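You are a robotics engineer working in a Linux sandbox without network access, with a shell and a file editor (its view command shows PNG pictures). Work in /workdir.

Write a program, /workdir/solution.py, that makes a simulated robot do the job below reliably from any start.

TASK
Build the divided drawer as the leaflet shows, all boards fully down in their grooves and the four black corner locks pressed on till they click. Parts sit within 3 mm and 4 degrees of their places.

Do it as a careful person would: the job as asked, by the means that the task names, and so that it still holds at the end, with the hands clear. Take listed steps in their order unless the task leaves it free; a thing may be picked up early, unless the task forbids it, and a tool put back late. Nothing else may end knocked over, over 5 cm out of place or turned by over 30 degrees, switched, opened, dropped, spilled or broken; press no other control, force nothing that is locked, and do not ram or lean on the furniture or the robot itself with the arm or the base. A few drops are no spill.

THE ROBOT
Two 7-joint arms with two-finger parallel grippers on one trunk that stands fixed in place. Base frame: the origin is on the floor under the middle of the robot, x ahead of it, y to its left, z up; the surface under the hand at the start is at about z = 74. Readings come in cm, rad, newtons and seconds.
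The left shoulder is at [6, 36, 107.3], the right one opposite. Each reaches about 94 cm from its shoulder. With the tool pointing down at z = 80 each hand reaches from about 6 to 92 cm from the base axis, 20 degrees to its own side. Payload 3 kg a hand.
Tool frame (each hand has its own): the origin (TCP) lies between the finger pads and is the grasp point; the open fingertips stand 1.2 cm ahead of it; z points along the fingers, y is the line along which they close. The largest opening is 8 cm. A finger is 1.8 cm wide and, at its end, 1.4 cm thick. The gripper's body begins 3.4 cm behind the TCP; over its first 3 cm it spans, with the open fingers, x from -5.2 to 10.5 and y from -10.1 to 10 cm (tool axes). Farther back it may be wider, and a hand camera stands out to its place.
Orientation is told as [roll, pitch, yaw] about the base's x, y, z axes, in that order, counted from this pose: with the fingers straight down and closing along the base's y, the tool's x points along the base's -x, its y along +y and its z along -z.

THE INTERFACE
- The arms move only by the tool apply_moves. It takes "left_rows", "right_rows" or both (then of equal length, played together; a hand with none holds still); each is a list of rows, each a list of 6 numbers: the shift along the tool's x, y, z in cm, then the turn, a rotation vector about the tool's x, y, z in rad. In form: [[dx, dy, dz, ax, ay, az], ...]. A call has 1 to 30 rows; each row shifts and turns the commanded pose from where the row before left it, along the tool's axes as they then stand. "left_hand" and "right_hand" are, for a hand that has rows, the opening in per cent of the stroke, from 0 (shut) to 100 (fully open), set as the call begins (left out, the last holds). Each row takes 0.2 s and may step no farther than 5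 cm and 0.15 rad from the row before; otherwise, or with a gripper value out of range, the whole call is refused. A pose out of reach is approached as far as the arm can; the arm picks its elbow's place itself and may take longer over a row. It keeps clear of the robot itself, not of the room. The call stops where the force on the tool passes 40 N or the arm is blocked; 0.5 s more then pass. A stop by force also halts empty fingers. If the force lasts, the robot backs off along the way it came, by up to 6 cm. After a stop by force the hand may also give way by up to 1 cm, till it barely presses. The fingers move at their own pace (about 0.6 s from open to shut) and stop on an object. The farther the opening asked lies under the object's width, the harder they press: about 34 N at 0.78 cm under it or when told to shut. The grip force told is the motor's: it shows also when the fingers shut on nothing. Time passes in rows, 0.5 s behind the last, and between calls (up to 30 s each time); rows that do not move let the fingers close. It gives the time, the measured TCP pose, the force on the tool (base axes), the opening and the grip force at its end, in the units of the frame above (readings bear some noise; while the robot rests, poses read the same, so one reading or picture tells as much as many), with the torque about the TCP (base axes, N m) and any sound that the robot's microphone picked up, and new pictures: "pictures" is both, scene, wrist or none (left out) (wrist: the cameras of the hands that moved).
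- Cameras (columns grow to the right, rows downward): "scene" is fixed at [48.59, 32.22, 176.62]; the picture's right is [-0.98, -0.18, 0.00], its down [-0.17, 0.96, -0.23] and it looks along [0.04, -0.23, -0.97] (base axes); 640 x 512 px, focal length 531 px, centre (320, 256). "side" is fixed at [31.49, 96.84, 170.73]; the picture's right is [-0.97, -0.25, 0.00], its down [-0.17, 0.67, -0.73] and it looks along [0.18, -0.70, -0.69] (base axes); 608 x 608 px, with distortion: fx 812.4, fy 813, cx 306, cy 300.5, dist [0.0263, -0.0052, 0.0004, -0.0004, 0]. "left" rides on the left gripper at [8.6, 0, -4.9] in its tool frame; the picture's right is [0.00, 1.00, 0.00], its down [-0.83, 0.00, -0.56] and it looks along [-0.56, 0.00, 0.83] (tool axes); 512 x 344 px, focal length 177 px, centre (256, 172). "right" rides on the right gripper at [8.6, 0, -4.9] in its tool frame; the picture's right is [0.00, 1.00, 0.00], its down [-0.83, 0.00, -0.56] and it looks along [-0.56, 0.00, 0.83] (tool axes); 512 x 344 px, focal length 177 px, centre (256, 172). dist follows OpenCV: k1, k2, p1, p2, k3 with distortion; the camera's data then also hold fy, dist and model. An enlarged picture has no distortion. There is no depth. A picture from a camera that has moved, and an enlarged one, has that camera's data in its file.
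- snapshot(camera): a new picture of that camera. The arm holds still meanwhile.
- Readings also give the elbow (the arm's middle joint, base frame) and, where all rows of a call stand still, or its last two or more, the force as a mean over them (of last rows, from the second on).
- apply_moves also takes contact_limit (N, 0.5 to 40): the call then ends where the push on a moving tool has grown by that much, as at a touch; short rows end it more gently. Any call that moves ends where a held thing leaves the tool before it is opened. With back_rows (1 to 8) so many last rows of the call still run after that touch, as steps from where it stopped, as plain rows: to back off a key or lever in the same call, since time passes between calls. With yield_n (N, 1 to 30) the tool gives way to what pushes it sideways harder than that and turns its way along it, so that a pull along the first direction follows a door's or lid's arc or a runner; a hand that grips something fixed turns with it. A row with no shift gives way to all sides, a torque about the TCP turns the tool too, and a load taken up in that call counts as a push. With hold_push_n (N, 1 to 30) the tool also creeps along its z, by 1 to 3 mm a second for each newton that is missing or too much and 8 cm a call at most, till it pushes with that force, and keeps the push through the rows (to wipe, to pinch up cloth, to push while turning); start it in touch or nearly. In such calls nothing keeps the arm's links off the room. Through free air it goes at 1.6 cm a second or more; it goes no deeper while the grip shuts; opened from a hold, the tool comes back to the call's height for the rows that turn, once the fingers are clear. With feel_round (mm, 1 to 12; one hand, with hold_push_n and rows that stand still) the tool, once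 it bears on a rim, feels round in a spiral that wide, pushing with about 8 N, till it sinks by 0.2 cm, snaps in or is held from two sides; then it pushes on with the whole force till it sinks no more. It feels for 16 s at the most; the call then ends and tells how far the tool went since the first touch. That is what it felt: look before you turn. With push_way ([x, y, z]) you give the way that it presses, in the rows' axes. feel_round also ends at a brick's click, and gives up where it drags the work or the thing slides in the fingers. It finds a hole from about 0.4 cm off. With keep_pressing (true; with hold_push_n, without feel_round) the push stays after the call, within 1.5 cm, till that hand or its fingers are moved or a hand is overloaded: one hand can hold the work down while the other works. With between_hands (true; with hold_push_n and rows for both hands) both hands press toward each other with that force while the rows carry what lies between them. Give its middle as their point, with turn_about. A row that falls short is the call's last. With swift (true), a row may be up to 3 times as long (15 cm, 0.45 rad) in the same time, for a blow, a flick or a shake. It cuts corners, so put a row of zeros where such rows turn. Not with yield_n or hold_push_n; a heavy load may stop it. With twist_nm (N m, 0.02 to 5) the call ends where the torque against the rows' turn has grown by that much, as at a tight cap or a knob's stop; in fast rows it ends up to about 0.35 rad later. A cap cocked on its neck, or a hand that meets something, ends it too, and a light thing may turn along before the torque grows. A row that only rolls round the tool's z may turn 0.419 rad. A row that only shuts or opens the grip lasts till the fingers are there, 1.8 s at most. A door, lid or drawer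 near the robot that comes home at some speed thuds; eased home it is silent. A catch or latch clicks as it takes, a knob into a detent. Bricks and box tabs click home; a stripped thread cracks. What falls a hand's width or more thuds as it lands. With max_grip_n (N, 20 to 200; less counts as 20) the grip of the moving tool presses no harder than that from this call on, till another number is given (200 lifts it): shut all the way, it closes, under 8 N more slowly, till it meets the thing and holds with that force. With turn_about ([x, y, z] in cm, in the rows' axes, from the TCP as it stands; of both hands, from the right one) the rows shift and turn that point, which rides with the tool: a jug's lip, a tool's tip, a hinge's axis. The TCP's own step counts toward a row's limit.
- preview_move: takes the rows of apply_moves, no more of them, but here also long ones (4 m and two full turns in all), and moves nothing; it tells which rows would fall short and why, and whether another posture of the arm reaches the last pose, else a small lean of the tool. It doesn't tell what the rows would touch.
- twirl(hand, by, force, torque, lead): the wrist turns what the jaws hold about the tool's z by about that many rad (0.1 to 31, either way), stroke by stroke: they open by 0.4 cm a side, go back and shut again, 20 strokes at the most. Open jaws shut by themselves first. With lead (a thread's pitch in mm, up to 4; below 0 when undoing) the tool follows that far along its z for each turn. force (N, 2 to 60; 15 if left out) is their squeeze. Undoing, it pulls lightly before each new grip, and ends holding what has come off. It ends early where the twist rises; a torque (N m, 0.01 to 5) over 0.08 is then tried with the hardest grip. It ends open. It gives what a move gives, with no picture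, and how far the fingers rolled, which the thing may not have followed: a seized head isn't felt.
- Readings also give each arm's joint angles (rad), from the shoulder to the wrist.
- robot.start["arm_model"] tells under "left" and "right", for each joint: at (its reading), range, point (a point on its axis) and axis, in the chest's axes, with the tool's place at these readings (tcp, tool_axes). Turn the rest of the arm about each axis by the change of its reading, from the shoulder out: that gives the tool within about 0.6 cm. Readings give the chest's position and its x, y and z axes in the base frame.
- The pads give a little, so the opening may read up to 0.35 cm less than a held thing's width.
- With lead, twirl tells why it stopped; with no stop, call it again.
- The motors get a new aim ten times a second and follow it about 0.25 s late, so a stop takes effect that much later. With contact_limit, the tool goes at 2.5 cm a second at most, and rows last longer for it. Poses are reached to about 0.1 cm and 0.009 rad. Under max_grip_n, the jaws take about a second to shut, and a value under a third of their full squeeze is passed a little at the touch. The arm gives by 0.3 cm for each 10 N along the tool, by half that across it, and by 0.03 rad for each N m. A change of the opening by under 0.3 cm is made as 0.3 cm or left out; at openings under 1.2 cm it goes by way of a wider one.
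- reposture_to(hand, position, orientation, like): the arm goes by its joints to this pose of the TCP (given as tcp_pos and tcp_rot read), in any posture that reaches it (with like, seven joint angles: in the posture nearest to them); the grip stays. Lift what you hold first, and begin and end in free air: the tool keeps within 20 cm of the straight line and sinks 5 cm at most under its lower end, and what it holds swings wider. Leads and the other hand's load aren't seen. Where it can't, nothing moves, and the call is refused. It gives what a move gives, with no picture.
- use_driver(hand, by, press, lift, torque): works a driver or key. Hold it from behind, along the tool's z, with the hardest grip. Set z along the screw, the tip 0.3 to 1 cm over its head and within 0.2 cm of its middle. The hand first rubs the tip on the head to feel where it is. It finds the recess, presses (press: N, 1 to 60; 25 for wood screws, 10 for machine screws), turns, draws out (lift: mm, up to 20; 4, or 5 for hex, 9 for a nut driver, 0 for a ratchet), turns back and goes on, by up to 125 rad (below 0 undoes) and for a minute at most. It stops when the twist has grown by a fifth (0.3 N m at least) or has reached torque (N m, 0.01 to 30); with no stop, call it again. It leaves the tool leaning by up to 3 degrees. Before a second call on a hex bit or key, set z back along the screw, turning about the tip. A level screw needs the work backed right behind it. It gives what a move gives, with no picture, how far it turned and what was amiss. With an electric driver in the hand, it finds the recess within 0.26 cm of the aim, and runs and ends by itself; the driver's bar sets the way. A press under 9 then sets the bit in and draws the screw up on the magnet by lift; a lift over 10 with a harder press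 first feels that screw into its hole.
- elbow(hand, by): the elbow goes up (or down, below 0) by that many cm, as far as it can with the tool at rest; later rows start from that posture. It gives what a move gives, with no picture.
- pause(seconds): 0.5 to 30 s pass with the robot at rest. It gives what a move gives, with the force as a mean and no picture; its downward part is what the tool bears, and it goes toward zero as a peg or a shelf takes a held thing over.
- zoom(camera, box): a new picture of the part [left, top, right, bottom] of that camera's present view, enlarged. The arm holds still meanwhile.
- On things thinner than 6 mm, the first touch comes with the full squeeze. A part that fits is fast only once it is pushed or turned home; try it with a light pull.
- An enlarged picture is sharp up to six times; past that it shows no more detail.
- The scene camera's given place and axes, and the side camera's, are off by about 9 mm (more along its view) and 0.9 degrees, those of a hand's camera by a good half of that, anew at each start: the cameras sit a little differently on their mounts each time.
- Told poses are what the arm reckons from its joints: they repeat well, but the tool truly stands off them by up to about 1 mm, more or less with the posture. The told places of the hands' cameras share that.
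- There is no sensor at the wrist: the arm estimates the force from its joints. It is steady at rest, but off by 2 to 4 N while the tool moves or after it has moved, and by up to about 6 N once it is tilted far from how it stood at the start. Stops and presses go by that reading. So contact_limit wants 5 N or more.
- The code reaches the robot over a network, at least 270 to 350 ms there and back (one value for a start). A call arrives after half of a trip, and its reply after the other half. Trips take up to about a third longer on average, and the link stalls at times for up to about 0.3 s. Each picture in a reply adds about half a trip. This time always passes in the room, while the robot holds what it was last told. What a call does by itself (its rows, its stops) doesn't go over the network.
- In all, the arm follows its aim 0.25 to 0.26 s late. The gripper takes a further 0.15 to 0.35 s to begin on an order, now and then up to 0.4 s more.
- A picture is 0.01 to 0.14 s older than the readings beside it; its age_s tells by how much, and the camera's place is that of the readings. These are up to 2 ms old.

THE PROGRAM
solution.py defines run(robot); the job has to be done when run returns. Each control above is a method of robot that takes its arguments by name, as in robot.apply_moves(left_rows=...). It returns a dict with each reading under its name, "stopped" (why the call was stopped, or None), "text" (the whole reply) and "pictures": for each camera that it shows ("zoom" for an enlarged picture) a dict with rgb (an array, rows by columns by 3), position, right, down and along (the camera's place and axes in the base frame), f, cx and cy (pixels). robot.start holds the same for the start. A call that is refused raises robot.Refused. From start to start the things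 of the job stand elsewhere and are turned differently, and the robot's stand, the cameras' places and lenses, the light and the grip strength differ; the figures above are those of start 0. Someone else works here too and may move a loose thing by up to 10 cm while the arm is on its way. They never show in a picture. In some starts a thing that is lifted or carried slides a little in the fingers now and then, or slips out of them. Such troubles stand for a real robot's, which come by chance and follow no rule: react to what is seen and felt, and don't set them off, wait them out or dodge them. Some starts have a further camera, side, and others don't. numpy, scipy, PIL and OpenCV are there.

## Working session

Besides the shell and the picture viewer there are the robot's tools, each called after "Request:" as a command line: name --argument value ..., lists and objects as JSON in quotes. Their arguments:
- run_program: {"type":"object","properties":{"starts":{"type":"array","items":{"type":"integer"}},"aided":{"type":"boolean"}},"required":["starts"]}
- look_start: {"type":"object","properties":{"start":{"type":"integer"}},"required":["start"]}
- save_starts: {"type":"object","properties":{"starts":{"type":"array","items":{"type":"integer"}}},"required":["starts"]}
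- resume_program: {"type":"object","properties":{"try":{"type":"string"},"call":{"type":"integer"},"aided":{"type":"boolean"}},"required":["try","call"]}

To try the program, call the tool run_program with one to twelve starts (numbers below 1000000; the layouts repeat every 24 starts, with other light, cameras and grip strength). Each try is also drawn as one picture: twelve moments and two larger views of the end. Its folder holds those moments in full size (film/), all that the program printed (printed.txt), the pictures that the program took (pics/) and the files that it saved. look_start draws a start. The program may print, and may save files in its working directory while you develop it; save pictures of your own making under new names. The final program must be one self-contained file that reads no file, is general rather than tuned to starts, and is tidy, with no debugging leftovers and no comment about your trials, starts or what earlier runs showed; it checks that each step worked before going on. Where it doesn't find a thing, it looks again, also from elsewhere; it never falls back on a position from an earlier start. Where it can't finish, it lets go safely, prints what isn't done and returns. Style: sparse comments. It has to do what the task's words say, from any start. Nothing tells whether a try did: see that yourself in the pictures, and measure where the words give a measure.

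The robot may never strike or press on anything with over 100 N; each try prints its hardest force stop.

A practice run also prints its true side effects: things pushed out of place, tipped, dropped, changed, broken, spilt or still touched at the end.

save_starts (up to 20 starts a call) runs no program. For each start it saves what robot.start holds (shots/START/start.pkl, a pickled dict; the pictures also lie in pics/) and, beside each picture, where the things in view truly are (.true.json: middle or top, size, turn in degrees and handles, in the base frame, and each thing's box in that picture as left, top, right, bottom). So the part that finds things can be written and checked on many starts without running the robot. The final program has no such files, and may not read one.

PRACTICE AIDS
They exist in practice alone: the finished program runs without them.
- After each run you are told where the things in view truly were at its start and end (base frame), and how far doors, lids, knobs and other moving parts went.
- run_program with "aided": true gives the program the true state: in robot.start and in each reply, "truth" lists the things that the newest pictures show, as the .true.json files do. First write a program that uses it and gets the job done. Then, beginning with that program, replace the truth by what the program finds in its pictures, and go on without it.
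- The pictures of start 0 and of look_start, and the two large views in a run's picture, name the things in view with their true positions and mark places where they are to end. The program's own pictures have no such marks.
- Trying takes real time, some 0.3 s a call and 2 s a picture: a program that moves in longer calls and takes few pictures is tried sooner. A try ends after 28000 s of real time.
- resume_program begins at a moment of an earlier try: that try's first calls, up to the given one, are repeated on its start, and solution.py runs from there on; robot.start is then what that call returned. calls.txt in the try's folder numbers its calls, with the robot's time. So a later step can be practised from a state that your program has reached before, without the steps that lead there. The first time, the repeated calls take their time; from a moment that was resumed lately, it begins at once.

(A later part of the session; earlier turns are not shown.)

```bash
cd /workdir; cat src/c_vision.py
```

```text
# ---------------------------------------------------------------- fitting shapes to pictures

SLANTS = 12


class Lens:
    """How a camera truly sits against its told place, and how well shapes agree with its pictures then."""

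    def __init__(self, shift, angle):
        self.T = np.eye(4)
        self.home = np.eye(4)
        self.sigma = np.repeat([shift, angle], 3)
        self.quality = None


class Body:
    """A shape at a pose; sigma tells how far each of its six freedoms may lie from where it began."""

    def __init__(self, shape, T, sigma=None):
        self.shape, self.T, self.home = shape, T.copy(), T.copy()
        self.sigma = None if sigma is None else np.array(sigma, float)


class View:
    def __init__(self, picture, lens, blockers=(), camera=None):
        self.rgb = np.asarray(picture["rgb"])
        self.f, self.cx, self.cy = picture["f"], picture["cx"] - 0.5, picture["cy"] - 0.5
        if picture.get("dist") is not None:
            K = np.array([[self.f, 0, self.cx], [0, picture.get("fy", self.f), self.cy], [0, 0, 1]])
            plain = np.array([[self.f, 0, self.cx], [0, self.f, self.cy], [0, 0, 1]])
            self.rgb = cv2.undistort(self.rgb, K, np.array(picture["dist"], float), None, plain)
        self.height, self.width = self.rgb.shape[:2]
        self.tone = cv2.GaussianBlur(np.log(self.rgb.astype(np.float32) + 40), (0, 0), 0.7)
        axes = np.array([picture["right"], picture["down"], picture["along"]]).T
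        self.told = pose(Rotation.from_matrix(axes).as_matrix(), picture["position"])
        self.lens, self.blockers, self.camera = lens, list(blockers), camera
        self._distances = None

    @property
    def T(self):
        return self.told @ self.lens.T

    def project(self, points):
        q = apply(inv(self.T), points)
        depth = np.maximum(q[..., 2:], 1e-3)
        return q[..., :2] / depth * self.f + (self.cx, self.cy), q

    def shows(self, points, border=3):
        uv, q = self.project(points)
        return ((q[..., 2] > 1) & (uv[..., 0] > border) & (uv[..., 0] < self.width - 1 - border)
                & (uv[..., 1] > border) & (uv[..., 1] < self.height - 1 - border))

    def onto(self, uv, z):
        """Where the rays through these pixels meet the level z."""
        uv = np.asarray(uv, float)
        rays = np.concatenate([(uv - (self.cx, self.cy)) / self.f, np.ones(uv.shape[:-1] + (1,))], -1) @ self.T[:3, :3].T
        return self.T[:3, 3] + rays * ((z - self.T[2, 3]) / rays[..., 2:])

    def sample(self, uv, image=None):
        uv = np.asarray(uv, np.float32)
        flat = uv.reshape(-1, 2)
        grid = np.pad(flat, ((0, -len(flat) % 1024), (0, 0))).reshape(-1, 1024, 2)
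        out = cv2.remap(self.tone if image is None else image, grid, None, cv2.INTER_LINEAR, borderMode=cv2.BORDER_REPLICATE)
        return out.reshape(grid.shape[0] * 1024, -1)[:len(flat)].reshape(uv.shape[:-1] + (-1,))

    def bare(self, points, bodies):
        """Tells for each point whether its pixel is in the picture and clear of the bodies' outlines."""
        mask = np.ones((self.height, self.width), np.uint8)
        for body in [*bodies, *self.blockers]:
            for box in body.shape.boxes:
                uv, q = self.project(apply(body.T, list(itertools.product(*box.T))))
                if q[:, 2].min() > 0.3:
                    cv2.fillConvexPoly(mask, cv2.convexHull(np.int32(uv.round())), 0)
        return self.shows(points, 1) & (self.sample(self.project(points)[0], mask)[..., 0] > 0)

    def nearness(self, radius):
        """For each slant and pixel: how near an edge of that slant lies, less what clutter would give."""
        if self._distances is None:
            grey = self.tone.mean(2, keepdims=True)
            layers = np.concatenate([grey, 1.7 * (self.tone - grey)], 2)
            gx, gy = (cv2.Sobel(layers, cv2.CV_32F, k, 1 - k, scale=0.125) for k in (1, 0))
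            xx, xy, yy = (gx * gx).sum(2), (gx * gy).sum(2), (gy * gy).sum(2)
            strength = np.sqrt(np.hypot(xx - yy, 2 * xy))
            slant = np.arctan2(2 * xy, xx - yy) / 2
            pixels = np.stack(np.meshgrid(np.arange(self.width), np.arange(self.height)), -1)
            across = np.stack([np.cos(slant), np.sin(slant)], -1)
            ridge = strength > max(0.025, 3 * np.median(strength))
            for side in (-1, 1):
                ridge &= strength >= self.sample(pixels + side * across, strength)[..., 0]
            blanks = [~ridge | (abs(wrap(2 * slant - 2 * np.pi * k / SLANTS)) > 6.0 / SLANTS) for k in range(SLANTS)]
            self._distances = np.float16([cv2.distanceTransform(np.uint8(b), cv2.DIST_L2, 3).clip(0, 200) for b in blanks])
        near = np.maximum(0, 1 - (np.float32(self._distances) / radius) ** 2)
        near -= 0.7 * near.mean(0)
        near[:, (0, -1), :] = near[:, :, (0, -1)] = 0
        return near


def snapshot(robot, camera, lens, blockers=()):
    return View(robot.snapshot(camera=camera)["pictures"][camera], lens, blockers, camera)


def zoom(robot, view, points, most):
    """An enlarged picture of a present view that holds the points."""
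    size = np.array([view.width, view.height])
    uv = np.clip(view.project(np.reshape(points, (-1, 3)))[0], 0, size)
    extent = size * np.clip((np.ptp(uv, axis=0) / size).max(), 1 / most, 1)
    corner = np.clip((uv.min(0) + uv.max(0) - extent) / 2, 0, size - extent)
    reply = robot.zoom(camera=view.camera, box=[*corner.tolist(), *(corner + extent).tolist()])
    return View(reply["pictures"]["zoom"], view.lens, view.blockers)


def hidden(points, eye, bodies):
    covered = np.zeros(len(points), bool)
    for body in bodies:
        if not len(body.shape.boxes) or not len(points):
            continue
        back = inv(body.T)
        p = apply(back, points).astype(np.float32)
        ray = apply(back, eye).astype(np.float32) - p
        ray[abs(ray) < 1e-6] = 1e-6
        boxes = (body.shape.boxes + [[0.02], [-0.02]]).astype(np.float32)
        enter, leave = np.float32(0), np.float32(1)
        for k in range(3):
            a, b = ((boxes[None, :, side, k] - p[:, k, None]) / ray[:, k, None] for side in (0, 1))
            enter, leave = np.maximum(enter, np.minimum(a, b)), np.minimum(leave, np.maximum(a, b))
        covered |= (enter < leave).any(1)
    return covered


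class Marks:
    """The points on a body's edges that a view shows."""

    def __init__(self, view, body, others=(), spacing=5.0):
        self.view, self.body = view, body
        points, along, ids = body.shape.samples()
        world = apply(body.T, points)
        keep = np.flatnonzero(view.shows(world))
        if len(keep):
            uv = view.project(world[keep])[0]
            step = np.r_[0, np.minimum(np.linalg.norm(np.diff(uv, axis=0), axis=1), spacing)]
            cell = np.cumsum(step) // spacing + ids[keep] * 1e6
            first = np.flatnonzero(np.r_[True, np.diff(cell) != 0])
            keep = keep[(first + np.r_[first[1:], len(keep)] - 1) // 2]
            ahead = view.project(apply(body.T, points[keep] + along[keep] * 0.1))[0] - view.project(world[keep])[0]
            length = np.linalg.norm(np.diff(body.shape.edges, axis=1)[ids[keep], 0], axis=1)
            keep = keep[np.linalg.norm(ahead, axis=1) * length * 10 > 3.5]
            keep = keep[~hidden(world[keep], view.T[:3, 3], [body, *others, *view.blockers])]
        self.points, self.along, self.ids = points[keep], along[keep], ids[keep]

    def __len__(self):
        return len(self.points)

    def place(self, T=None):
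        """Pixels, normals in the picture and camera coordinates."""
        T = self.body.T if T is None else T
        uv, q = self.view.project(apply(T, self.points))
        d = self.view.project(apply(T, self.points + self.along * 0.02))[0] - uv
        d /= np.linalg.norm(d, axis=1, keepdims=True) + 1e-9
        return uv, np.c_[-d[:, 1], d[:, 0]], q

    def profiles(self, reach):
        """Edge strength across each mark, in steps of half a pixel out to reach pixels."""
        uv, normal, _ = self.place()
        offsets = np.arange(-2 * reach - 2, 2 * reach + 3) / 2
        tangent = np.c_[normal[:, 1], -normal[:, 0]]
        line = uv[:, None] + normal[:, None] * offsets[:, None]
        strip = sum(self.view.sample(line + k * tangent[:, None]) for k in (-1.4, 0, 1.4)) / 3
        slope = (strip[:, 3:-1] - strip[:, 1:-3]) + (strip[:, 4:] - strip[:, :-4]) / 2
        grey = slope.mean(2, keepdims=True)
        return np.sqrt(grey[..., 0] ** 2 + 3 * ((slope - grey) ** 2).sum(2)) / 2

    def match(self, reach):
        """Finds the likeliest edge near each mark."""
        uv, self.normal, _ = self.place()
        self.reach, width = reach, int(np.ceil(reach)) + 1
        strength = self.profiles(width)
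        offsets = np.arange(-2 * width + 1, 2 * width) / 2
        before, here, after = strength[:, :-2], strength[:, 1:-1], strength[:, 2:]
        peak = (here >= before) & (here > after) & (here > 0.012) & (abs(offsets) <= reach)
        merit = peak * here / (here + 0.05) * np.exp(-0.5 * (offsets / (0.6 * reach)) ** 2)
        rows, best = np.arange(len(uv)), merit.argmax(1)
        a, b, c = before[rows, best], here[rows, best], after[rows, best]
        offset = offsets[best] + 0.25 * (a - c) / np.minimum(a - 2 * b + c, -1e-9)
        found = merit[rows, best] > 0
        self.weight = found * b / (b + 0.03)
        self.found = uv + self.normal * np.where(found, offset, 0)[:, None]

    def residuals(self):
        uv, _, q = self.place()
        pull = self.view.f / q[:, 2:] * np.c_[self.normal, -(self.normal * q[:, :2]).sum(1) / q[:, 2]]
        own = pull @ (self.view.T[:3, :3].T @ self.body.T[:3, :3])
        return (((uv - self.found) * self.normal).sum(1),
                np.c_[own, np.cross(self.points, own)], -np.c_[pull, np.cross(q, pull)])

    def support(self, within=1.0):
        """How well each mark lies on an edge, from 0 to 1."""
        self.match(3.0)
        return self.weight * np.exp(-0.5 * (self.residuals()[0] / within) ** 2)


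def mark(views, bodies, others=()):
    marks = [Marks(v, b, [o for o in [*bodies, *others] if o is not b]) for v in views for b in bodies]
    return [m for m in marks if len(m)]


def settle(marks, free):
    """Moves the free bodies and lenses so that the marks fall on the edges matched to them."""
    slot = {id(thing): slice(6 * i, 6 * i + 6) for i, thing in enumerate(free)}
    for _ in range(3):
        H, g = np.zeros((6 * len(free),) * 2), np.zeros(6 * len(free))
        for thing in free:
            s = slot[id(thing)]
            H[s, s] += np.diag(thing.sigma ** -2.0)
            g[s] += untwist(inv(thing.home) @ thing.T) / thing.sigma ** 2
        for m in marks:
            r, by_body, by_lens = m.residuals()
            J = np.zeros((len(r), len(g)))
            for thing, part in ((m.body, by_body), (m.view.lens, by_lens)):
                if id(thing) in slot:
                    J[:, slot[id(thing)]] = part
            w = m.weight / (1 + (r / (0.35 * m.reach)) ** 2) ** 2 / (0.3 + 0.05 * np.bincount(m.ids)[m.ids])
            H += J.T @ (J * w[:, None])
            g += J.T @ (w * r)
        step = -np.linalg.solve(H, g)
        for thing in free:
            thing.T = thing.T @ twist(step[slot[id(thing)]])
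    spread = np.sqrt(np.diag(np.linalg.inv(H)))
    for thing in free:
        thing.spread = spread[slot[id(thing)]]


def fit(views, bodies, others=(), lenses=(), reach=(0.3, 0.2, 0.12, 0.06)):
    """Draws bodies and lenses onto the edges within each reach in turn. Returns how well they then agree."""
    marks = []
    for stage, width in enumerate(reach):
        if stage % 2 == 0:
            marks = mark(views, bodies, others)
        if not marks:
            return 0.0
        for m in marks:
            m.match(float(np.clip(width * m.view.f / np.median(m.place()[2][:, 2]), 1.5, 40)))
        settle(marks, [b for b in bodies if b.sigma is not None] + list(lenses))
    return agreement(marks)


def agreement(marks):
    if not marks:
        return 0.0
    support = np.concatenate([m.support(max(0.8, m.view.f / 600)) for m in marks])
    return float(support.sum() / (len(support) + 10))


def span(half, step):
    return np.arange(-round(half / step), round(half / step) + 1) * step


def search(views, shape, frames, grid, grain, count=1):
    """The likeliest poses of a shape among the frames, each shifted over a grid (x, y, z) in the middle one's axes."""
    points, along, _ = shape.samples()
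    level = np.flatnonzero(abs(along[:, 2]) < 0.95)
    level = level[np.linspace(0, len(level) - 1, min(len(level), int(200 / grain ** 0.7))).astype(int)]
    middle = frames[len(frames) // 2]
    shifts = np.array(list(itertools.product(*grid))) @ middle[:3, :3].T
    score = np.zeros((len(frames), len(shifts)), np.float32)
    for view in views:
        back = inv(view.T)
        moves = (shifts @ back[:3, :3].T).astype(np.float32)
        field = view.nearness(max(1.5, 1.3 * grain * view.f / np.linalg.norm(view.T[:3, 3] - middle[:3, 3])))
        for k, T in enumerate(frames):
            seen = back @ T
            p, d = apply(seen, points[level]).astype(np.float32), (along[level] @ seen[:3, :3].T).astype(np.float32)
            depth = np.maximum(p[:, 2] + moves[:, 2:], 0.1)
            x, y = (p[:, 0] + moves[:, :1]) / depth, (p[:, 1] + moves[:, 1:2]) / depth
            slant = np.arctan2(x * d[:, 2] - d[:, 0], d[:, 1] - y * d[:, 2])
            bins = np.rint(slant * (SLANTS / np.pi)).astype(np.int32) % SLANTS
            u = np.clip(x * view.f + (view.cx + 0.5), 0, view.width - 1).astype(np.int32)
            v = np.clip(y * view.f + (view.cy + 0.5), 0, view.height - 1).astype(np.int32)
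            score[k] += field[bins, v, u].mean(1)
    cube = score.reshape([len(frames)] + [len(g) for g in grid])
    peaks = np.argwhere((cube >= ndimage.maximum_filter(cube, 5)).reshape(score.shape))
    peaks = peaks[np.argsort(-score[tuple(peaks.T)])[:count]]
    return [shifted(frames[k], shifts[i]) for k, i in peaks]


def turned(T, half, step):
    return [T @ planar(0, 0, 0, a) for a in span(half, step)]


def home_in(views, shape, T, others=(), within=1.5, depth=0.0):
    """Fits a shape that stands on the table near T. Returns how well it agrees, and its pose."""
    T = search(views, shape, turned(T, 0.07, 0.0175), (span(within, 0.3), span(within, 0.3), span(depth, 0.6)), 0.3)[0]
    body = Body(shape, T, [1, 1, 0.1 + depth, 0.003 + 0.01 * depth, 0.003 + 0.01 * depth, 0.05])
    return fit(views, [body], others, reach=(0.4, 0.3, 0.15, 0.08)), body.T


def locate(views, shape, T, within, angle, others=(), depth=0.0, count=4):
    """Looks for a shape on the table round T. Returns (agreement, pose) pairs, the best first."""
    grain = 0.8 if max(within) < 20 else 1.2
    rough = search(views, shape, turned(T, angle, grain / 12), (span(within[0], grain), span(within[1], grain), [0]), grain, 12 * count)
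    rough = itertools.islice((guess for guess in rough if not overlaps(shape, guess, others)), count)
    return sorted((home_in(views, shape, guess, others, depth=depth) for guess in rough), key=lambda found: -found[0])


def overlaps(shape, T, bodies):
    """Tells whether a shape would stand in good part where one of the bodies stands."""
    for body in bodies:
        low, high = body.shape.boxes[:, 0, :2].min(0), body.shape.boxes[:, 1, :2].max(0)
        p = apply(inv(body.T) @ T, shape.samples()[0][::20])[:, :2]
        if abs(body.T[2, 3] - TABLE) < 1 and ((p > low) & (p < high)).all(1).mean() > 0.25:
            return True
    return False


def calibrate(views, body, lens):
    """Finds how a camera sits, and the body's place with it if that is free, from views of the body."""
    for within, depth in ((3.0, 1.8), (1.5, 0.6)):
        found, marks = [home_in([view], body.shape, body.T, within=within, depth=depth) for view in views], []
        for view, (score, T) in zip(views, found):
            m = Marks(view, Body(body.shape, T))
            if len(m) and score >= 0.75 * max(f[0] for f in found):
                m.match(2.0)
                m.body, m.reach = body, 100
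                marks.append(m)
        settle(marks, [lens] + [body] * (body.sigma is not None))
    return fit(views, [body], lenses=[lens], reach=(0.5, 0.4, 0.3, 0.2, 0.12, 0.06))


def clearance(points, bodies):
    """The least distance from the points to the bodies; below zero inside one."""
    least = 5.0
    for body in bodies:
        low, high = body.shape.boxes[:, 0], body.shape.boxes[:, 1]
        p = apply(inv(body.T), points)
        p = p[((p > low.min(0) - least) & (p < high.max(0) + least)).all(1)][:, None]
        if len(p):
            out = np.maximum(low - p, p - high)
            least = min(least, (np.linalg.norm(np.maximum(out, 0), axis=2) + np.minimum(out.max(2), 0)).min())
    return least
```

```bash
cd /workdir; cat src/d_arm.py src/e_bench.py
```

```text
# ---------------------------------------------------------------- the arms

class Lost(Trouble):
    """What the hand held has left it."""


class Stuck(Trouble):
    """A hand doesn't get to a pose."""


class Arm:
    STROKE = 8.0
    STRETCH, WRIST_BACK, WRIST_OFFSET = 71.9, 20.7, 8.8
    ROLL_RANGE = np.radians(164)

    def __init__(self, robot, side):
        self.robot, self.side = robot, side
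        self.sign = 1 if side == "left" else -1
        self.shoulder = np.array(robot.start["chest position"]) + (6, 36 * self.sign, 0)
        self.gate = tool_pose((36, 45 * self.sign, TABLE + 38), 0.4 * self.sign)
        self.rest = tool_pose((12, 69 * self.sign, TABLE + 38), 1.2 * self.sign)
        self.lens, self.parked = Lens(0.6, 0.015), False
        self.load, self.sounds, self.shunned = None, "", []
        self.read(robot.start)
        self.easy_joints = list(self.joints)
        self.eye = View(robot.start["pictures"][side], self.lens)
        self.eye.told = inv(self.T) @ self.eye.told

    def read(self, reply):
        rot = Rotation.from_euler("xyz", reply[self.side + "_tcp_rot"]).as_matrix() @ FLIP
        self.T = pose(rot, reply[self.side + "_tcp_pos"])
        self.gap, self.joints = reply[self.side + "_finger_gap"], reply[self.side + "_joint angles"]
        self.force = np.array(reply.get(self.side + "_mean force") or reply[self.side + "_wrist_force"])
        self.sounds += " ".join(line for line in reply.get("text", "").splitlines() if line.startswith("heard"))

    def roll(self, T):
        """The middle of the wrist's range of yaw at this place, and the tool's yaw from it."""
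        out = T[:3, 3] - self.WRIST_BACK * T[:3, 2] - self.shoulder
        middle = np.arctan2(out[1], out[0]) - self.sign * np.pi / 4
        return middle, wrap(np.arctan2(-T[0, 1], T[1, 1]) - middle)

    def wrist(self, T):
        """The wrist's frame for a pose of the tool, with y along its housing."""
        out = T[:3, 3] - self.WRIST_BACK * T[:3, 2] - self.shoulder
        side = out - (out @ T[:3, 2]) * T[:3, 2]
        side /= np.linalg.norm(side) + 1e-9
        return pose(np.c_[side, self.sign * np.cross(T[:3, 2], side), T[:3, 2]], self.shoulder + out - self.WRIST_OFFSET * side)

    def room(self, T, skin, bodies):
        """How far the wrist and the points that ride with the tool stay from the bodies."""
        return clearance(np.r_[apply(T, skin), apply(self.wrist(T), WRIST)], bodies)

    def slack(self, T):
        """How many cm the arm has to spare at this pose; the wrist's roll counts a cm for five degrees."""
        out = T[:3, 3] - self.WRIST_BACK * T[:3, 2] - self.shoulder
        along = out @ T[:3, 2]
        stretch = np.hypot(along, np.sqrt(max(out @ out - along ** 2, 0)) - self.WRIST_OFFSET)
        return min(self.STRETCH - stretch, stretch - 20, np.degrees(self.ROLL_RANGE - abs(self.roll(T)[1])) / 5)

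    def strain(self, *poses):
        """A cost for poses near the end of the arm's range, or near one that failed."""
        least = min(self.slack(T) for T in poses)
        failures = sum(apart(poses[0], T, np.eye(3) * 10) < 1.5 for T in self.shunned)
        return np.inf if least < 0.05 else 6 * max(0, 1 - least / 5) ** 2 + 4 * failures

    def between(self, a, b, share):
        yaw_a, yaw_b = sum(self.roll(a)), sum(self.roll(b))
        lean_a, lean_b = turn([0, 0, -yaw_a]) @ a[:3, :3], turn([0, 0, -yaw_b]) @ b[:3, :3]
        lean = lean_a @ turn(share * untwist(pose(lean_a.T @ lean_b))[3:])
        return pose(turn([0, 0, yaw_a + share * (yaw_b - yaw_a)]) @ lean, a[:3, 3] + share * (b[:3, 3] - a[:3, 3]))

    def steps(self, poses, step=4.0):
        path = [poses[0]]
        for a, b in zip(poses, poses[1:]):
            angle = 8 * np.linalg.norm(untwist(inv(a) @ self.between(a, b, 1 / 8))[3:])
            count = int(np.ceil(max(np.linalg.norm(b[:3, 3] - a[:3, 3]) / step, angle / min(0.13, step / 25), 1) - 1e-6))
            path += [self.between(a, b, (k + 1) / count) for k in range(count)]
        return path

    def rows(self, poses, step):
        path = self.steps([self.T, *poses], step)
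        return [untwist(inv(a) @ b).tolist() for a, b in zip(path, path[1:])]

    def move(self, *poses, opening=None, step=4.0, guard=None):
        """Goes through the poses. Returns why it was stopped, if it was."""
        rows = self.rows(poses, step) + [[0.0] * 6] * (2 if poses else 1)
        options = {} if guard is None else {"contact_limit": guard}
        if opening is not None:
            options[self.side + "_hand"] = float(np.clip(100 * opening / self.STROKE, 0, 100))
        for first in range(0, len(rows), 30):
            reply = self.robot.apply_moves(**{self.side + "_rows": rows[first:first + 30]}, **options)
            self.read(reply)
            if self.load is not None and self.gap < self.load.kind.thickness - 0.45 - 0.15 * (self.load.kind is LOCK):
                self.load = None
                raise Lost("it slipped out of the fingers")
            if reply["stopped"]:
                return reply["stopped"]
        return None

    def lower(self, by, step, guard=None):
        return self.move(raised(self.T, -by), step=step, guard=guard)

    def straighten(self):
        """Brings the elbow back on top, with the tool at the gate."""
        angles = Rotation.from_matrix(self.gate[:3, :3] @ FLIP).as_euler("xyz")
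        self.read(self.robot.reposture_to(hand=self.side, position=self.gate[:3, 3].tolist(), orientation=angles.tolist(),
                                          like=self.easy_joints))

    def release(self, opening):
        self.load = None
        for _ in range(3):
            if not self.move(opening=opening) and self.gap > opening - 0.3:
                return
            self.lower(-0.2, 0.2)

    def align(self, goal, held, length, tolerance):
        """Brings a thing that rides with the tool to its place in spite of sticky joints, within (along, across)."""
        ends = [(length / 2, 0, 0), (-length / 2, 0, 0)]
        for attempt in range(10):
            miss = abs(apply(inv(goal @ held) @ self.T @ held, ends) - ends).max(0)
            error = (miss / (*tolerance, 0.25)).max()
            if error < 1 + max(0, attempt - 3) / 6:
                break
            self.move(self.between(self.T, goal, 1.0 if miss.max() > 0.3 else 0.7), step=1.5)
        return error

    def sees(self, T, points):
        """The share of the points that the camera would show, clear of the fingers, with the tool at T."""
        local = apply(inv(T), points)
        return (self.eye.shows(local, 8) & (self.eye.project(local)[0][:, 1] < 0.72 * self.eye.height)).mean()

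    def skin(self, opening=None):
        parts = [PALM.skin(), fingers(self.gap if opening is None else opening).skin()]
        return np.concatenate(parts + ([apply(self.load.T, self.load.kind.shape.skin())] if self.load else []))

    def look(self):
        own = Body(fingers(self.gap, 0.12) + Shape(boxes=[[(-3.0, -10, -9), (3.0, 10, -3.6)]]), self.T)
        held = [Body(self.load.kind.shape, self.T @ self.load.T)] if self.load else []
        return snapshot(self.robot, self.side, self.lens, [own] + held)

    def look_closely(self, points, most):
        view = self.look()
        points = points[view.shows(points, -20)]
        return [view, zoom(self.robot, view, points, most)] if len(points) else [view]


def from_tool(view):
    """A hand's picture, placed in the frame of its tool."""
    own, moved = view.blockers[0], copy.copy(view)
    moved.told, moved.blockers = inv(own.T) @ view.told, [Body(own.shape, np.eye(4))]
    return moved


class Load:
    """A part in a hand: its kind, its pose in the tool frame, and the tool's pose where it was taken."""

    def __init__(self, kind, T, origin):
        self.kind, self.T, self.origin = kind, T, origin


# ---------------------------------------------------------------- the work place

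class Stand:
    """The drawer or a holder, with the parts in it as (kind, pose in its frame)."""

    def __init__(self, name, bare, parts=()):
        self.name, self.bare, self.parts = name, bare, list(parts)
        self.T = self.home = self.sigma = None
        self.shape = self.without(None)

    def without(self, part):
        return sum((p[0].shape.at(p[1]) for p in self.parts if p is not part), self.bare)

    def add(self, kind, T):
        self.parts.append((kind, T))
        self.shape = self.without(None)

    def remove(self, part):
        self.parts = [p for p in self.parts if p is not part]
        self.shape = self.without(None)

    def level(self):
        return levelled(self.T, self.T[2, 3])


def corners(body):
    boxes = body.shape.boxes
    return apply(body.T, list(itertools.product(*zip(boxes[:, 0].min(0), boxes[:, 1].max(0)))))


class Bench:
    CRUISE = TABLE + STUD_TOP + 1.6

    def __init__(self, robot):
        self.robot = robot
        self.arms = [Arm(robot, "left"), Arm(robot, "right")]
        self.lens = Lens(1.0, 0.02)
        self.drawer = Stand("drawer", BASE)
        self.holders = [Stand("holder", holder_shape(*h), [(kind, planar(0, y, SHELF)) for kind, y in h[0]]) for h in HOLDERS]
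        self.leaflets, self.locks, self.misses = [], [], []
        self.table_colour = None

    def stands(self, but=None):
        return [s for s in [self.drawer, *self.holders] if s.T is not None and s is not but]

    def things(self, but=None):
        return self.stands(but) + self.leaflets + [lock for lock in self.locks if lock is not but]

    # moving about

    def route(self, arm, start, goal, skin):
        """A way over the parts and round the leaflets, with the room that it leaves."""
        a, b = (raised(T, max(0, self.CRUISE - apply(T, skin)[:, 2].min())) for T in (start, goal))
        middle = arm.between(a, b, 0.5)
        inward = (arm.shoulder - middle[:3, 3]) * (1, 1, 0)

        def room(poses):
            return min(min(arm.slack(T), arm.room(T, skin, self.leaflets)) for T in poses)

        wanted, best = min(2.0, room([a, b]) - 0.2), None
        for pull, rise in ((0, 0), (6, 0), (12, 0), (18, 0), (12, 12)):
            back = pull * inward / np.linalg.norm(inward) + rise * UP
            way = [a, *(shifted(arm.between(a, b, share), back) for share in (0.2, 0.8) if pull), b]
            left = room(arm.steps(way, 3.0))
            if best is None or left > best[0]:
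                best = left, way + [goal]
            if left >= wanted:
                break
        return best

    def travel(self, arm, goal, opening=None):
        for _ in range(3):
            self.use(arm)
            way = self.route(arm, arm.T, goal, arm.skin())[1]
            stopped = arm.move(*way, opening=opening, step=3.0 if arm.load else 4.0)
            if apart(arm.T, goal, np.eye(3) * 10) < 0.8:
                return
            if stopped:
                arm.lower(-3, 1.0)
        raise Stuck(f"the {arm.side} hand doesn't get to its place")

    def park(self, arm):
        if not arm.parked:
            way = self.route(arm, arm.T, arm.gate, arm.skin())[1]
            arm.move(raised(way[0], 3), *way[1:], arm.rest)
            arm.parked = True

    def use(self, arm):
        """Gives this arm the room to work in."""
        for other in self.arms:
            if other is not arm:
                self.park(other)
        if arm.parked:
            arm.parked = False
            arm.move(arm.gate)
        if abs(arm.joints[2]) > 1.2:
            arm.move(*self.route(arm, arm.T, arm.gate, arm.skin())[1])
            arm.straighten()

    def vantages(self, arm, points, heights, tilts):
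        """Tool poses from which the camera shows the points, as (cost, pose), the best first."""
        centre, found = np.mean(points, axis=0), []
        inward = (arm.shoulder - centre) * (1, 1, 0)
        for yaw, tilt, height, pull in itertools.product(np.arange(18) * np.pi / 9, tilts, heights, range(0, 41, 5)):
            eye = tool_pose((0, 0, 0), yaw, tilt) @ arm.eye.T
            ray = eye[:3, :3] @ (0, -0.3, 1)
            T = tool_pose(centre + ray * height / ray[2] - eye[:3, 3] + pull * inward / np.linalg.norm(inward), yaw, tilt)
            cost = arm.strain(T) + 0.06 * pull + 8 * (1 - arm.sees(T, points))
            if cost < 9:
                found.append((cost, T))
        return sorted(found, key=lambda f: f[0])

    def first_free(self, arm, choices):
        skin = arm.skin()
        for _, T in choices:
            if apply(T, skin)[:, 2].min() > self.CRUISE and arm.room(T, skin, self.leaflets) > 2.5:
                return T
        return None

    def aside(self, arm, T, offsets):
        """The easiest free pose beside T along the tool's y, far rather than near, or T itself."""
        choices = [(arm.strain(T @ planar(0, y)) - 0.2 * abs(y), T @ planar(0, y)) for y in offsets]
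        found = self.first_free(arm, sorted((c for c in choices if np.isfinite(c[0])), key=lambda c: c[0]))
        return T if found is None else found

    def lookout(self, arm, points, height, yaw, screens=()):
        """A pose near this yaw from which the camera shows the points past the screens, or None."""
        choices = [(cost + 0.2 * abs(sum(arm.roll(T)) - yaw), T) for cost, T in self.vantages(arm, points, [height], (0.1, 0.45))
                   if not hidden(points, (T @ arm.eye.T)[:3, 3], screens).any()]
        return self.first_free(arm, sorted(choices, key=lambda f: f[0]))

    def overlook(self, arm, points, height=40):
        """A picture of the points from well above, or None if this hand can't get one."""
        T = self.lookout(arm, points, height, sum(arm.roll(arm.T)))
        if T is None:
            return None
        self.travel(arm, T)
        return arm.look()

    def nearest_arms(self, point):
        return sorted(self.arms, key=lambda arm: np.linalg.norm(arm.shoulder - point))

    def clear_scene(self):
        for arm in self.arms:
            self.park(arm)
        return snapshot(self.robot, "scene", self.lens)

    # finding the parts

    def ready(self, arm):
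        """Learns how a hand's camera sits, by looking at the drawer from several sides."""
        self.use(arm)
        if arm.lens.quality:
            return []
        for _ in range(2):
            views, points = [], corners(self.drawer)
            for k, quarter in enumerate((0, 1, -1, -2) if arm.sign < 0 else (-1, -2, 0, 1)):
                choices = self.vantages(arm, points, ((30,), (22,))[k % 2], ((0.0, 0.2), (0.35,))[k // 2])
                T = self.first_free(arm, [(cost + 0.3 * abs(arm.roll(T)[1] - (quarter + 0.5) * 1.4), T) for cost, T in choices
                                          if abs(arm.roll(T)[1] - (quarter + 0.5) * 1.4) < 0.6])
                if T is not None:
                    self.travel(arm, T)
                    views.append(arm.look())
            if len(views) < 2:
                raise Trouble(f"the {arm.side} hand can't look at the drawer")
            guesses = [self.drawer.T]
            if not self.drawer.parts:
                guesses.append(self.drawer.T @ planar(2.4, 0, 0, np.pi))
            results = []
            for guess in guesses:
                arm.lens.T, body = np.eye(4), Body(self.drawer.shape, guess, [3, 3, 0.1, 0.002, 0.002, 0.1])
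                results.append((calibrate(views, body, arm.lens), arm.lens.T, body.T))
            quality, arm.lens.T, T = max(results, key=lambda r: r[0])
            singly = [home_in([view], self.drawer.shape, T)[0] for view in views]
            if quality > 0.4 and quality > 0.9 * np.mean(singly):
                arm.lens.quality, self.drawer.T = quality, T
                return views
            arm.lens.T = np.eye(4)
            self.find(self.drawer)
        raise Trouble(f"the {arm.side} camera doesn't show the drawer clearly")

    def wide_views(self):
        """Pictures of the whole table, first by the fixed camera, then by the hands."""
        yield self.clear_scene()
        for arm in self.arms:
            for x, y in ((58, 10), (55, 45)):
                view = self.overlook(arm, np.array([[x, arm.sign * y, TABLE]]), 48)
                if view is not None:
                    yield view

    def find(self, stand, views=()):
        """Looks for a stand all over the table."""
        others, best = self.stands(stand), (0.45, None)
        for seen in itertools.chain([views] if views else [], ([view] for view in self.wide_views())):
            rough = not all(view.lens.quality for view in seen)
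            for view in seen[:3]:
                found = locate([view], stand.shape, planar(62, 0, TABLE), (38, 78), np.pi, others, 3.0 * rough, 6)
                if not rough:
                    found = [home_in(seen, stand.shape, T @ planar(0, 0, 0, a), others) for _, T in found[:2] for a in (0, np.pi)]
                best = max([best, *found], key=lambda f: f[0])
                if best[1] is not None and best[0] > 0.88 * np.mean([v.lens.quality or 0.5 for v in seen]):
                    stand.T = levelled(best[1], TABLE)
                    return
        if best[1] is None:
            raise Trouble(f"the {stand.name} isn't to be seen")
        stand.T = levelled(best[1], TABLE)

    def find_leaflets(self, views):
        """Finds the stands with white sheets that face the robot."""
        self.leaflets, others = [], self.stands()
        guesses = [T for view in views for _, T in locate([view], LEAFLET, planar(80, 0, TABLE), (40, 80), 1.3, others)]
        for score, T in sorted((home_in(views, LEAFLET, T, others) for T in guesses), key=lambda f: -f[0]):
            sheet = apply(T, [(-9.6 + 0.578 * z, y, z + 0.7) for z in range(2, 25, 3) for y in range(-19, 20, 3)])
            colours = np.concatenate([v.sample(v.project(sheet[v.shows(sheet)])[0], v.rgb) / self.table(v)
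                                      for v in views if v.shows(sheet).any()] or [np.zeros((1, 3))])
            room = min(clearance(apply(other.T, other.shape.skin()), [Body(LEAFLET, T)]) for other in others + self.leaflets)
            new = all(apart(T, other.T, (0, 0, 0)) > 15 for other in self.leaflets)
            if score > 0.35 and (colours.min(1) > 1.1).mean() > 0.35 and room > -0.3 and new:
                self.leaflets.append(Body(LEAFLET, T))

    def table(self, view):
        """The table's colour in a picture, taken round the drawer."""
        spots = apply(self.drawer.T, [(x, y, 0) for x in (-20, -18, -16, 15.5, 17) for y in range(-36, 30, 3)])
        spots = spots[view.shows(spots)]
        spots = spots[~hidden(spots, view.T[:3, 3], self.things() + view.blockers)]
        if len(spots) > 10:
            self.table_colour = np.median(view.sample(view.project(spots)[0], view.rgb), axis=0) + 1.0
        return np.full(3, 140.0) if self.table_colour is None else self.table_colour

    def survey(self):
        for arm in self.arms:
            arm.move(shifted(arm.T, (-8, 0, max(0, TABLE + 38 - arm.T[2, 3]))))
        scene = self.clear_scene()
        self.find(self.drawer, [scene])
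        self.find_leaflets([scene])
        views = self.ready(self.nearest_arms(self.drawer.T[:3, 3])[0])
        self.drawer.home = self.drawer.level()
        quality = calibrate([scene], Body(BASE, self.drawer.T), self.lens)
        if quality > 0.35:
            self.lens.quality = quality
            views.insert(0, scene)
        for holder in self.holders:
            self.find(holder, views)
        fit([scene], [Body(s.shape, s.T) for s in self.stands()], lenses=[self.lens], reach=(0.6, 0.4, 0.3, 0.2))
        self.find_leaflets(views)

    def track(self, arm, stand, views):
        """Updates a stand's place from a hand's pictures, or looks for it anew. Tells whether it was about where known."""
        others, known = self.stands(stand), stand.T
        score, T = home_in(views, stand.shape, known, others, within=0.6)
        if score < 0.9 * arm.lens.quality:
            for _, guess in locate(views[:1], stand.shape, known, (11, 11), 0.5, others, count=3)[:2]:
                other = home_in(views, stand.shape, guess, others, within=0.6)
                if other[0] > score + 0.04:
                    score, T = other
        if score > 0.6 * arm.lens.quality and apart(T, known, [(10, 0, 0), (-10, 0, 0)]) < 1.0:
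            stand.T = T
            return True
        view = self.overlook(arm, corners(stand), 34)
        found = locate([view], stand.shape, known, (14, 14), 0.8, others) if view else []
        if found and found[0][0] > 0.8 * arm.lens.quality:
            stand.T = found[0][1]
        else:
            self.find(stand)
        if apart(stand.T, known, (0, 0, 0)) > 1.5:
            stand.home = stand.level()
        return False
```

```bash
cd /workdir; cat src/f_boards.py src/h_run.py
```

```text
# ---------------------------------------------------------------- boards

GRIP_DEPTH, FINGER_ROOM = 0.6, 1.3
HOVER = STUD_TOP + 0.5


def board_ends(kind):
    return [(kind.length / 2, 0, 0), (-kind.length / 2, 0, 0)]


def board_holds(kind):
    """The tool's poses in a board's frame, as (cost, pose). Offsets count from the board's middle toward the camera."""
    tilts = {0.33: 0, 0.45: 0.25, 0.2: 0.5, 0.05: 2.5, -0.2: 5}
    return [(1.2 * rank + cost, planar(0, 0, 0, end) @ tool_pose((-offset, 0, kind.height - GRIP_DEPTH), 0, tilt))
            for end in (0, np.pi) for rank, offset in enumerate(kind.holds) for tilt, cost in tilts.items()]


class Carry:
    """A way to bring a board from a stand to a pose."""

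    def __init__(self, arm, stand, board, hold, goal, cost):
        self.arm, self.stand, self.board, self.hold, self.goal = arm, stand, board, hold, goal
        self.opening = None
        self.pick, self.put = stand.T @ board[1] @ hold, goal @ hold
        self.cost = (cost + arm.strain(self.pick, raised(self.pick, 8)) + arm.strain(self.put, raised(self.put, 8))
                     + 0.5 * arm.parked + (not arm.lens.quality) + 0.01 * apart(self.pick, self.put, (0, 0, 0))
                     + 0.1 * abs(sum(arm.roll(self.pick)) - sum(arm.roll(self.put))))

    def weigh_room(self, bench):
        """Adds to the cost where the hand has little room, and chooses the fingers' opening."""
        kind = self.board[0]
        rest = bench.things(self.stand) + [Body(self.stand.without(self.board), self.stand.T)]
        for self.opening in (kind.thickness + FINGER_ROOM, kind.thickness + 0.7):
            beside = clearance(apply(self.pick, fingers(self.opening).skin()), rest)
            if beside > 0.25:
                break
        above = min(self.arm.room(T, PALM.skin(), rest) for T in (self.pick, self.put))
        skin = np.r_[PALM.skin(), apply(inv(self.hold), kind.shape.skin())]
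        if beside < -0.3 or above < 0.1 or bench.route(self.arm, self.pick, self.put, skin)[0] < 0.1:
            self.cost = np.inf
        self.cost += 8 * max(0, 0.2 - beside) + 8 * max(0, 0.45 - above)


def cheapest(plans, weigh):
    """The plan that costs least once weigh has added to its cost, or None."""
    best = None
    for plan in sorted(plans, key=lambda p: p.cost):
        if plan.cost >= (np.inf if best is None else best.cost):
            break
        weigh(plan)
        if plan.cost < (np.inf if best is None else best.cost):
            best = plan
    return best


def easiest_carry(bench, sources, goals):
    """The best way for one of the (stand, board) pairs to one of the goals, or None."""
    return cheapest((Carry(arm, stand, board, hold, goal, cost) for arm in bench.arms for stand, board in sources
                     for goal in goals for cost, hold in board_holds(board[0])), lambda carry: carry.weigh_room(bench))


def grip_board(bench, carry):
    """Shuts the fingers on a board, if it stands where known. Returns its pose in the tool frame, or None."""
    arm, stand, (kind, slot) = carry.arm, carry.stand, carry.board
    bench.ready(arm)
    bench.travel(arm, raised(stand.T @ slot @ carry.hold, 7), carry.opening)
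    views = [arm.look()]
    if not bench.track(arm, stand, views):
        return None
    body = Body(kind.shape, stand.level() @ slot, [0.3, 0.1, 0.05, 0.001, 0.001, 0.005])
    fit(views, [body], [Body(stand.without(carry.board), stand.T)])
    pick = body.T @ carry.hold
    arm.move(raised(pick, 3.0), step=2.0)
    arm.align(raised(pick, 3.0), np.eye(4), 16, (0.15, 0.1))
    if not arm.lower(arm.T[2, 3] - pick[2, 3], 0.5, guard=9):
        arm.move(opening=0)
        if abs(arm.gap - kind.thickness + 0.05) < 0.25:
            held = apply(inv(arm.T), body.T[:3, 3])
            return pose(inv(carry.hold)[:3, :3], held * (1, 0, 1))
        arm.release(carry.opening)
    arm.lower(-6, 2.0)
    return None


def slide_drawer(bench, pull):
    """Slides the drawer by its front till it stands that far forward of its first place."""
    drawer, front = bench.drawer, bench.drawer.parts[0]
    for _ in range(5):
        shift = planar(-pull - apply(inv(drawer.home), drawer.T[:3, 3])[0], 0)
        if abs(shift[0, 3]) < 1:
            return
        carry = easiest_carry(bench, [(drawer, front)], [drawer.T @ shift @ front[1]])
        if carry is None:
            break
        if grip_board(bench, carry) is not None:
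            arm, before = carry.arm, carry.arm.T
            arm.move(shifted(before, drawer.level()[:3, :3] @ shift[:3, 3]), step=0.4, guard=25)
            arm.release(FRONT.thickness + FINGER_ROOM)
            drawer.T = shifted(drawer.T, (arm.T - before)[:3, 3] * (1, 1, 0))
            arm.lower(-7, 1.5)
            bench.track(arm, drawer, [arm.look()])
            return
    raise Trouble("the drawer can't be slid along")


def with_room(bench, plan, easy):
    """Plans a step; if it costs more than easy, tries whether it goes better with the drawer slid a little."""
    drawer, best = bench.drawer, plan()
    if best is not None and best.cost < easy or not drawer.parts:
        return best
    here, least, chosen = drawer.T, np.inf if best is None else best.cost - 2, None
    for pull in (0.0, 2.0, 3.0, 4.0, -2.0, -4.0):
        shift = -pull - apply(inv(drawer.home), here[:3, 3])[0]
        drawer.T = here @ planar(shift, 0)
        if abs(shift) > 1 and clearance(apply(drawer.T, drawer.shape.skin()), bench.things(drawer)) > 0.1:
            trial = plan()
            if trial is not None and trial.cost + 0.2 * abs(pull) < least:
                least, chosen = trial.cost + 0.2 * abs(pull), pull
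    drawer.T = here
    if chosen is None:
        return best
    slide_drawer(bench, chosen)
    return plan()


def board_guesses(views, shape, known):
    """Fits a held board in several ways, about its point of grip. Yields (merit, pose)."""
    way = abs(np.diff(shape.edges, axis=1)[:, 0])
    sides, ends = (Shape(shape.edges[keep], shape.boxes) for keep in (way[:, 0] > 1, (way[:, 0] < 1) & (way[:, 1] > 0.1)))

    def merit(T):
        on_ends = [m.support(max(0.8, m.view.f / 600)) for m in mark(views, [Body(ends, T)])]
        on_ends = np.concatenate(on_ends + [np.zeros(0)])
        return agreement(mark(views, [Body(sides, T)])) + 0.5 * (on_ends - 0.4).sum() / (len(on_ends) + 4)

    steady = Body(shape, known, [0.15, 0.1, 0.05, 0.003, 0.004, 0.005])
    fit(views, [steady], reach=(0.2, 0.15, 0.1, 0.06, 0.05, 0.04))
    yield merit(steady.T) + 0.06, steady.T
    for pitch, drop in ((0, 0), (0.15, 0), (-0.15, 0), (0, 0.8)):
        line = Body(sides, known @ twist([0, 0, -drop, 0, pitch, 0]), [0.001, 0.1, 0.3, 0.003, 0.2, 0.005])
        fit(views, [line], reach=(0.25, 0.2, 0.12, 0.08, 0.05, 0.04))
        for guess in [line.T] + search(views, ends, [line.T], (span(2.5, 0.05), [0], [0]), 0.08, 2):
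            body = Body(shape, guess, [0.3, 0.1, 0.1, 0.003, 0.05, 0.005])
            fit(views, [body], reach=(0.1, 0.06, 0.05, 0.04))
            yield merit(body.T) - 0.03 * np.linalg.norm(body.T[:3, 3] - known[:3, 3]), body.T


def gauge_board(load, views):
    """Measures how a board sits in the fingers. Returns its pose in the tool frame."""
    views, shapes = [from_tool(view) for view in views], [load.kind.shape]
    eye = apply(inv(load.T), views[0].T[:3, 3])[1]
    if abs(eye) > load.kind.thickness / 2:  # a face shows, so its foot may make the outline
        edges = shapes[0].edges.copy()
        edges[(abs(edges[:, 1, 0] - edges[:, 0, 0]) > 1) & (edges[:, 0, 1] * eye > 0), :, 2] = 0.15
        shapes.append(Shape(edges, shapes[0].boxes))
    grip = planar(*apply(inv(load.T), (0, 0, 0.3)))
    found = [guess for shape in shapes for guess in board_guesses(views, shape.at(inv(grip)), load.T @ grip)]
    return max(found, key=lambda f: f[0])[1] @ inv(grip)


def close_views(arm):
    kind = arm.load.kind
    top = apply(arm.load.T, [(x, 0, kind.height) for x in span(kind.length / 2 + 1.2, 0.4)])
    return arm.look_closely(apply(arm.T, top[top[:, 0] > 1.5]), 2.5)


def way_in(kind, low):
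    """A board's poses, from over the rim to well inside its grooves, against its seat but with heights over the table."""
    if kind is FRONT:  # the dovetails guide it from outside only
        return [planar(0, 0.13, HOVER), planar(0, 0.13, RIM - 1.1)], planar(0, 0.04)
    corner = planar(low * kind.length / 2, 0)
    slanted = corner @ twist([0, 0, 0, 0, low * 0.05, 0]) @ inv(corner)
    # The low end enters first and goes to the back of its groove, which leaves all the play to the other end.
    way = [planar(-0.15 * low, 0, z) @ slanted for z in (HOVER, RIM - 0.7, RIM - 0.7)] + [planar(0.12 * low, 0, RIM - 0.7) @ slanted] * 2
    return way + [planar(0.12 * low, 0, RIM - 0.8), planar(0, 0, RIM - 1.2)], np.eye(4)


def measure_both(bench, arm, in_doubt):
    """Measures the held board and the drawer under it. Tells whether the drawer stood where known."""
    load, views = arm.load, close_views(arm)
    held = gauge_board(load, views)
    if in_doubt or apart(held, load.T, board_ends(load.kind)) > 0.3:
        above = raised(arm.T, 5)
        for side in (-1, 1):
            arm.move(above, bench.aside(arm, above, (6 * side, 3 * side)), step=2.0)
            views += close_views(arm)
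        held = gauge_board(load, views)
    load.T = held
    return bench.track(arm, bench.drawer, views)


def tipped(arm):
    """Measures the held board anew. Returns by what angle its end at +x has risen in the fingers."""
    before, arm.load.T = arm.load.T, gauge_board(arm.load, close_views(arm))
    return (inv(before) @ arm.load.T)[2, 0]


def insert_board(bench, arm, seat):
    """Lowers the held board into its grooves and lets it go."""
    drawer, kind = bench.drawer, arm.load.kind
    ends, bias, caught, tries = board_ends(kind), 0.0, 0, 0

    def heights():
        return apply(arm.T @ arm.load.T, ends)[:, 2] - drawer.T[2, 3]

    for _ in range(10):
        bench.travel(arm, drawer.T @ levelled(seat, HOVER) @ inv(arm.load.T))
        if not measure_both(bench, arm, tries > 0):
            continue
        place, hold = drawer.level() @ levelled(seat, 0) @ planar(bias, 0), inv(arm.load.T)
        if apart(arm.T @ arm.load.T, raised(place, HOVER), ends) > 1.0:
            bench.travel(arm, raised(place, HOVER) @ hold)
        low = caught or max((-1, 1), key=lambda end: arm.slack(place @ way_in(kind, end)[0][0] @ hold))
        way, inside = way_in(kind, low)
        arm.align(place @ way[0] @ hold, arm.load.T, kind.length, (0.04 if kind is FRONT else 0.06, 0.08))
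        stopped = arm.move(*(place @ T @ hold for T in way[1:]), step=0.3, guard=7)
        slip = tipped(arm)
        if not stopped and abs(slip) < 0.035:
            arm.move(*(raised(place @ inside @ hold, z) for z in (RIM - 2.1, seat[2, 3] - 0.6)), step=0.4, guard=9)
            if heights().max() > seat[2, 3] + 0.4:
                slip = tipped(arm)
            if heights().max() < RIM - 2:
                arm.lower(-0.1, 0.2)
                arm.release(kind.thickness + FINGER_ROOM)
                return
        if abs(slip) > 0.02 and kind is not FRONT:
            caught = np.sign(slip)
            bias = np.clip(bias - 0.1 * caught, -0.3, 0.3)
        arm.lower(heights().min() - HOVER - 0.5, 1.0)
        tries += 1
    raise Trouble(f"the {kind.name} doesn't go into its grooves")


def inspect_board(bench, arm, kind, seat):
    """Looks from the side at a board that was let go in its grooves. Returns its pose in the drawer."""
    drawer, above = bench.drawer, raised(arm.T, 7)
    arm.move(above, bench.aside(arm, above, (-11, 11, -7, 7)), step=2.0)
    views = [arm.look()]
    drawer.T = home_in(views, drawer.shape, drawer.T, [Body(kind.shape, drawer.T @ seat)], within=0.3)[1]
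    frames = [drawer.T @ raised(seat, 2.8) @ twist([0, 0, 0, 0, a, 0]) for a in span(0.3, 0.02)]
    found = []
    for guess in [drawer.T @ seat] + search(views, kind.shape, frames, (span(0.45, 0.15), [0], span(2.7, 0.15)), 0.15, 3):
        body = Body(kind.shape, guess, [0.1, 0.04, 0.2, 0.005, 0.015, 0.003])
        score = fit(views, [body], [drawer], reach=(0.2, 0.15, 0.1, 0.06))
        down = apply(inv(drawer.T @ seat) @ body.T, board_ends(kind))[:, 2].max() < 0.55
        found.append((score + 0.12 * down, seat if down else inv(drawer.T) @ body.T))
    score, T = max(found, key=lambda f: f[0])
    if score < 0.45 * arm.lens.quality:
        raise Lost(f"the {kind.name} isn't in its grooves")
    return T


def recover(bench, arm, carry):
    carry.stand.add(*carry.board)


def build(bench, kind, seat):
    drawer = bench.drawer
    sources = [(holder, board) for holder in bench.holders for board in holder.parts if board[0] is kind]
    seats = [seat, seat @ planar(0, 0, 0, np.pi)][:1 + kind.reversible]
    for _ in range(8):
        carry = with_room(bench, lambda: easiest_carry(bench, sources, [drawer.T @ T for T in seats]), 6)
        if carry is None:
            raise Trouble(f"no hand can bring the {kind.name} to its place")
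        arm, place = carry.arm, min(seats, key=lambda T: apart(drawer.T @ T, carry.goal, (10, 0, 0)))
        held = grip_board(bench, carry)
        if held is None:
            continue
        arm.load = Load(kind, held, arm.T)
        carry.stand.remove(carry.board)
        try:
            arm.lower(-2.5 if carry.stand is not drawer else -6.0, 0.8)
            insert_board(bench, arm, place)
        except Lost:
            recover(bench, arm, carry)
            sources = [(carry.stand, carry.stand.parts[-1])]
            continue
        drawer.add(kind, inspect_board(bench, arm, kind, place))
        if drawer.parts[-1][1] is place:
            return
        sources = [(drawer, drawer.parts[-1])]
    raise Trouble(f"the {kind.name} doesn't get fully down")


# ---------------------------------------------------------------- the job

def put_back(bench, arm):
    """Brings what a hand holds to where it was taken, and lets it go on touching."""
    opening = arm.load.kind.thickness + FINGER_ROOM
    bench.travel(arm, raised(arm.load.origin, 3))
    arm.lower(3.5, 0.4, guard=7)
    arm.release(opening)
    arm.lower(-7, 1.5)


def run(robot):
    bench = Bench(robot)
    try:
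        bench.survey()
        for kind, seat in SEATS:
            build(bench, kind, seat)
        slide_drawer(bench, 0.0)
        fit_locks(bench)
        slide_drawer(bench, 0.0)
    except (Trouble, robot.Refused) as trouble:
        missing = Counter([kind.name for kind, _ in SEATS] + [LOCK.name] * len(STUDS))
        missing -= Counter(kind.name for kind, _ in bench.drawer.parts)
        print(f"Not done: {trouble}. Parts not fitted: {dict(missing)}")
    for arm in sorted(bench.arms, key=lambda a: a.load is None):
        try:
            if arm.load:
                put_back(bench, arm)
            bench.park(arm)
        except (Trouble, robot.Refused) as trouble:
            print(f"The {arm.side} hand isn't clear: {trouble}")
```

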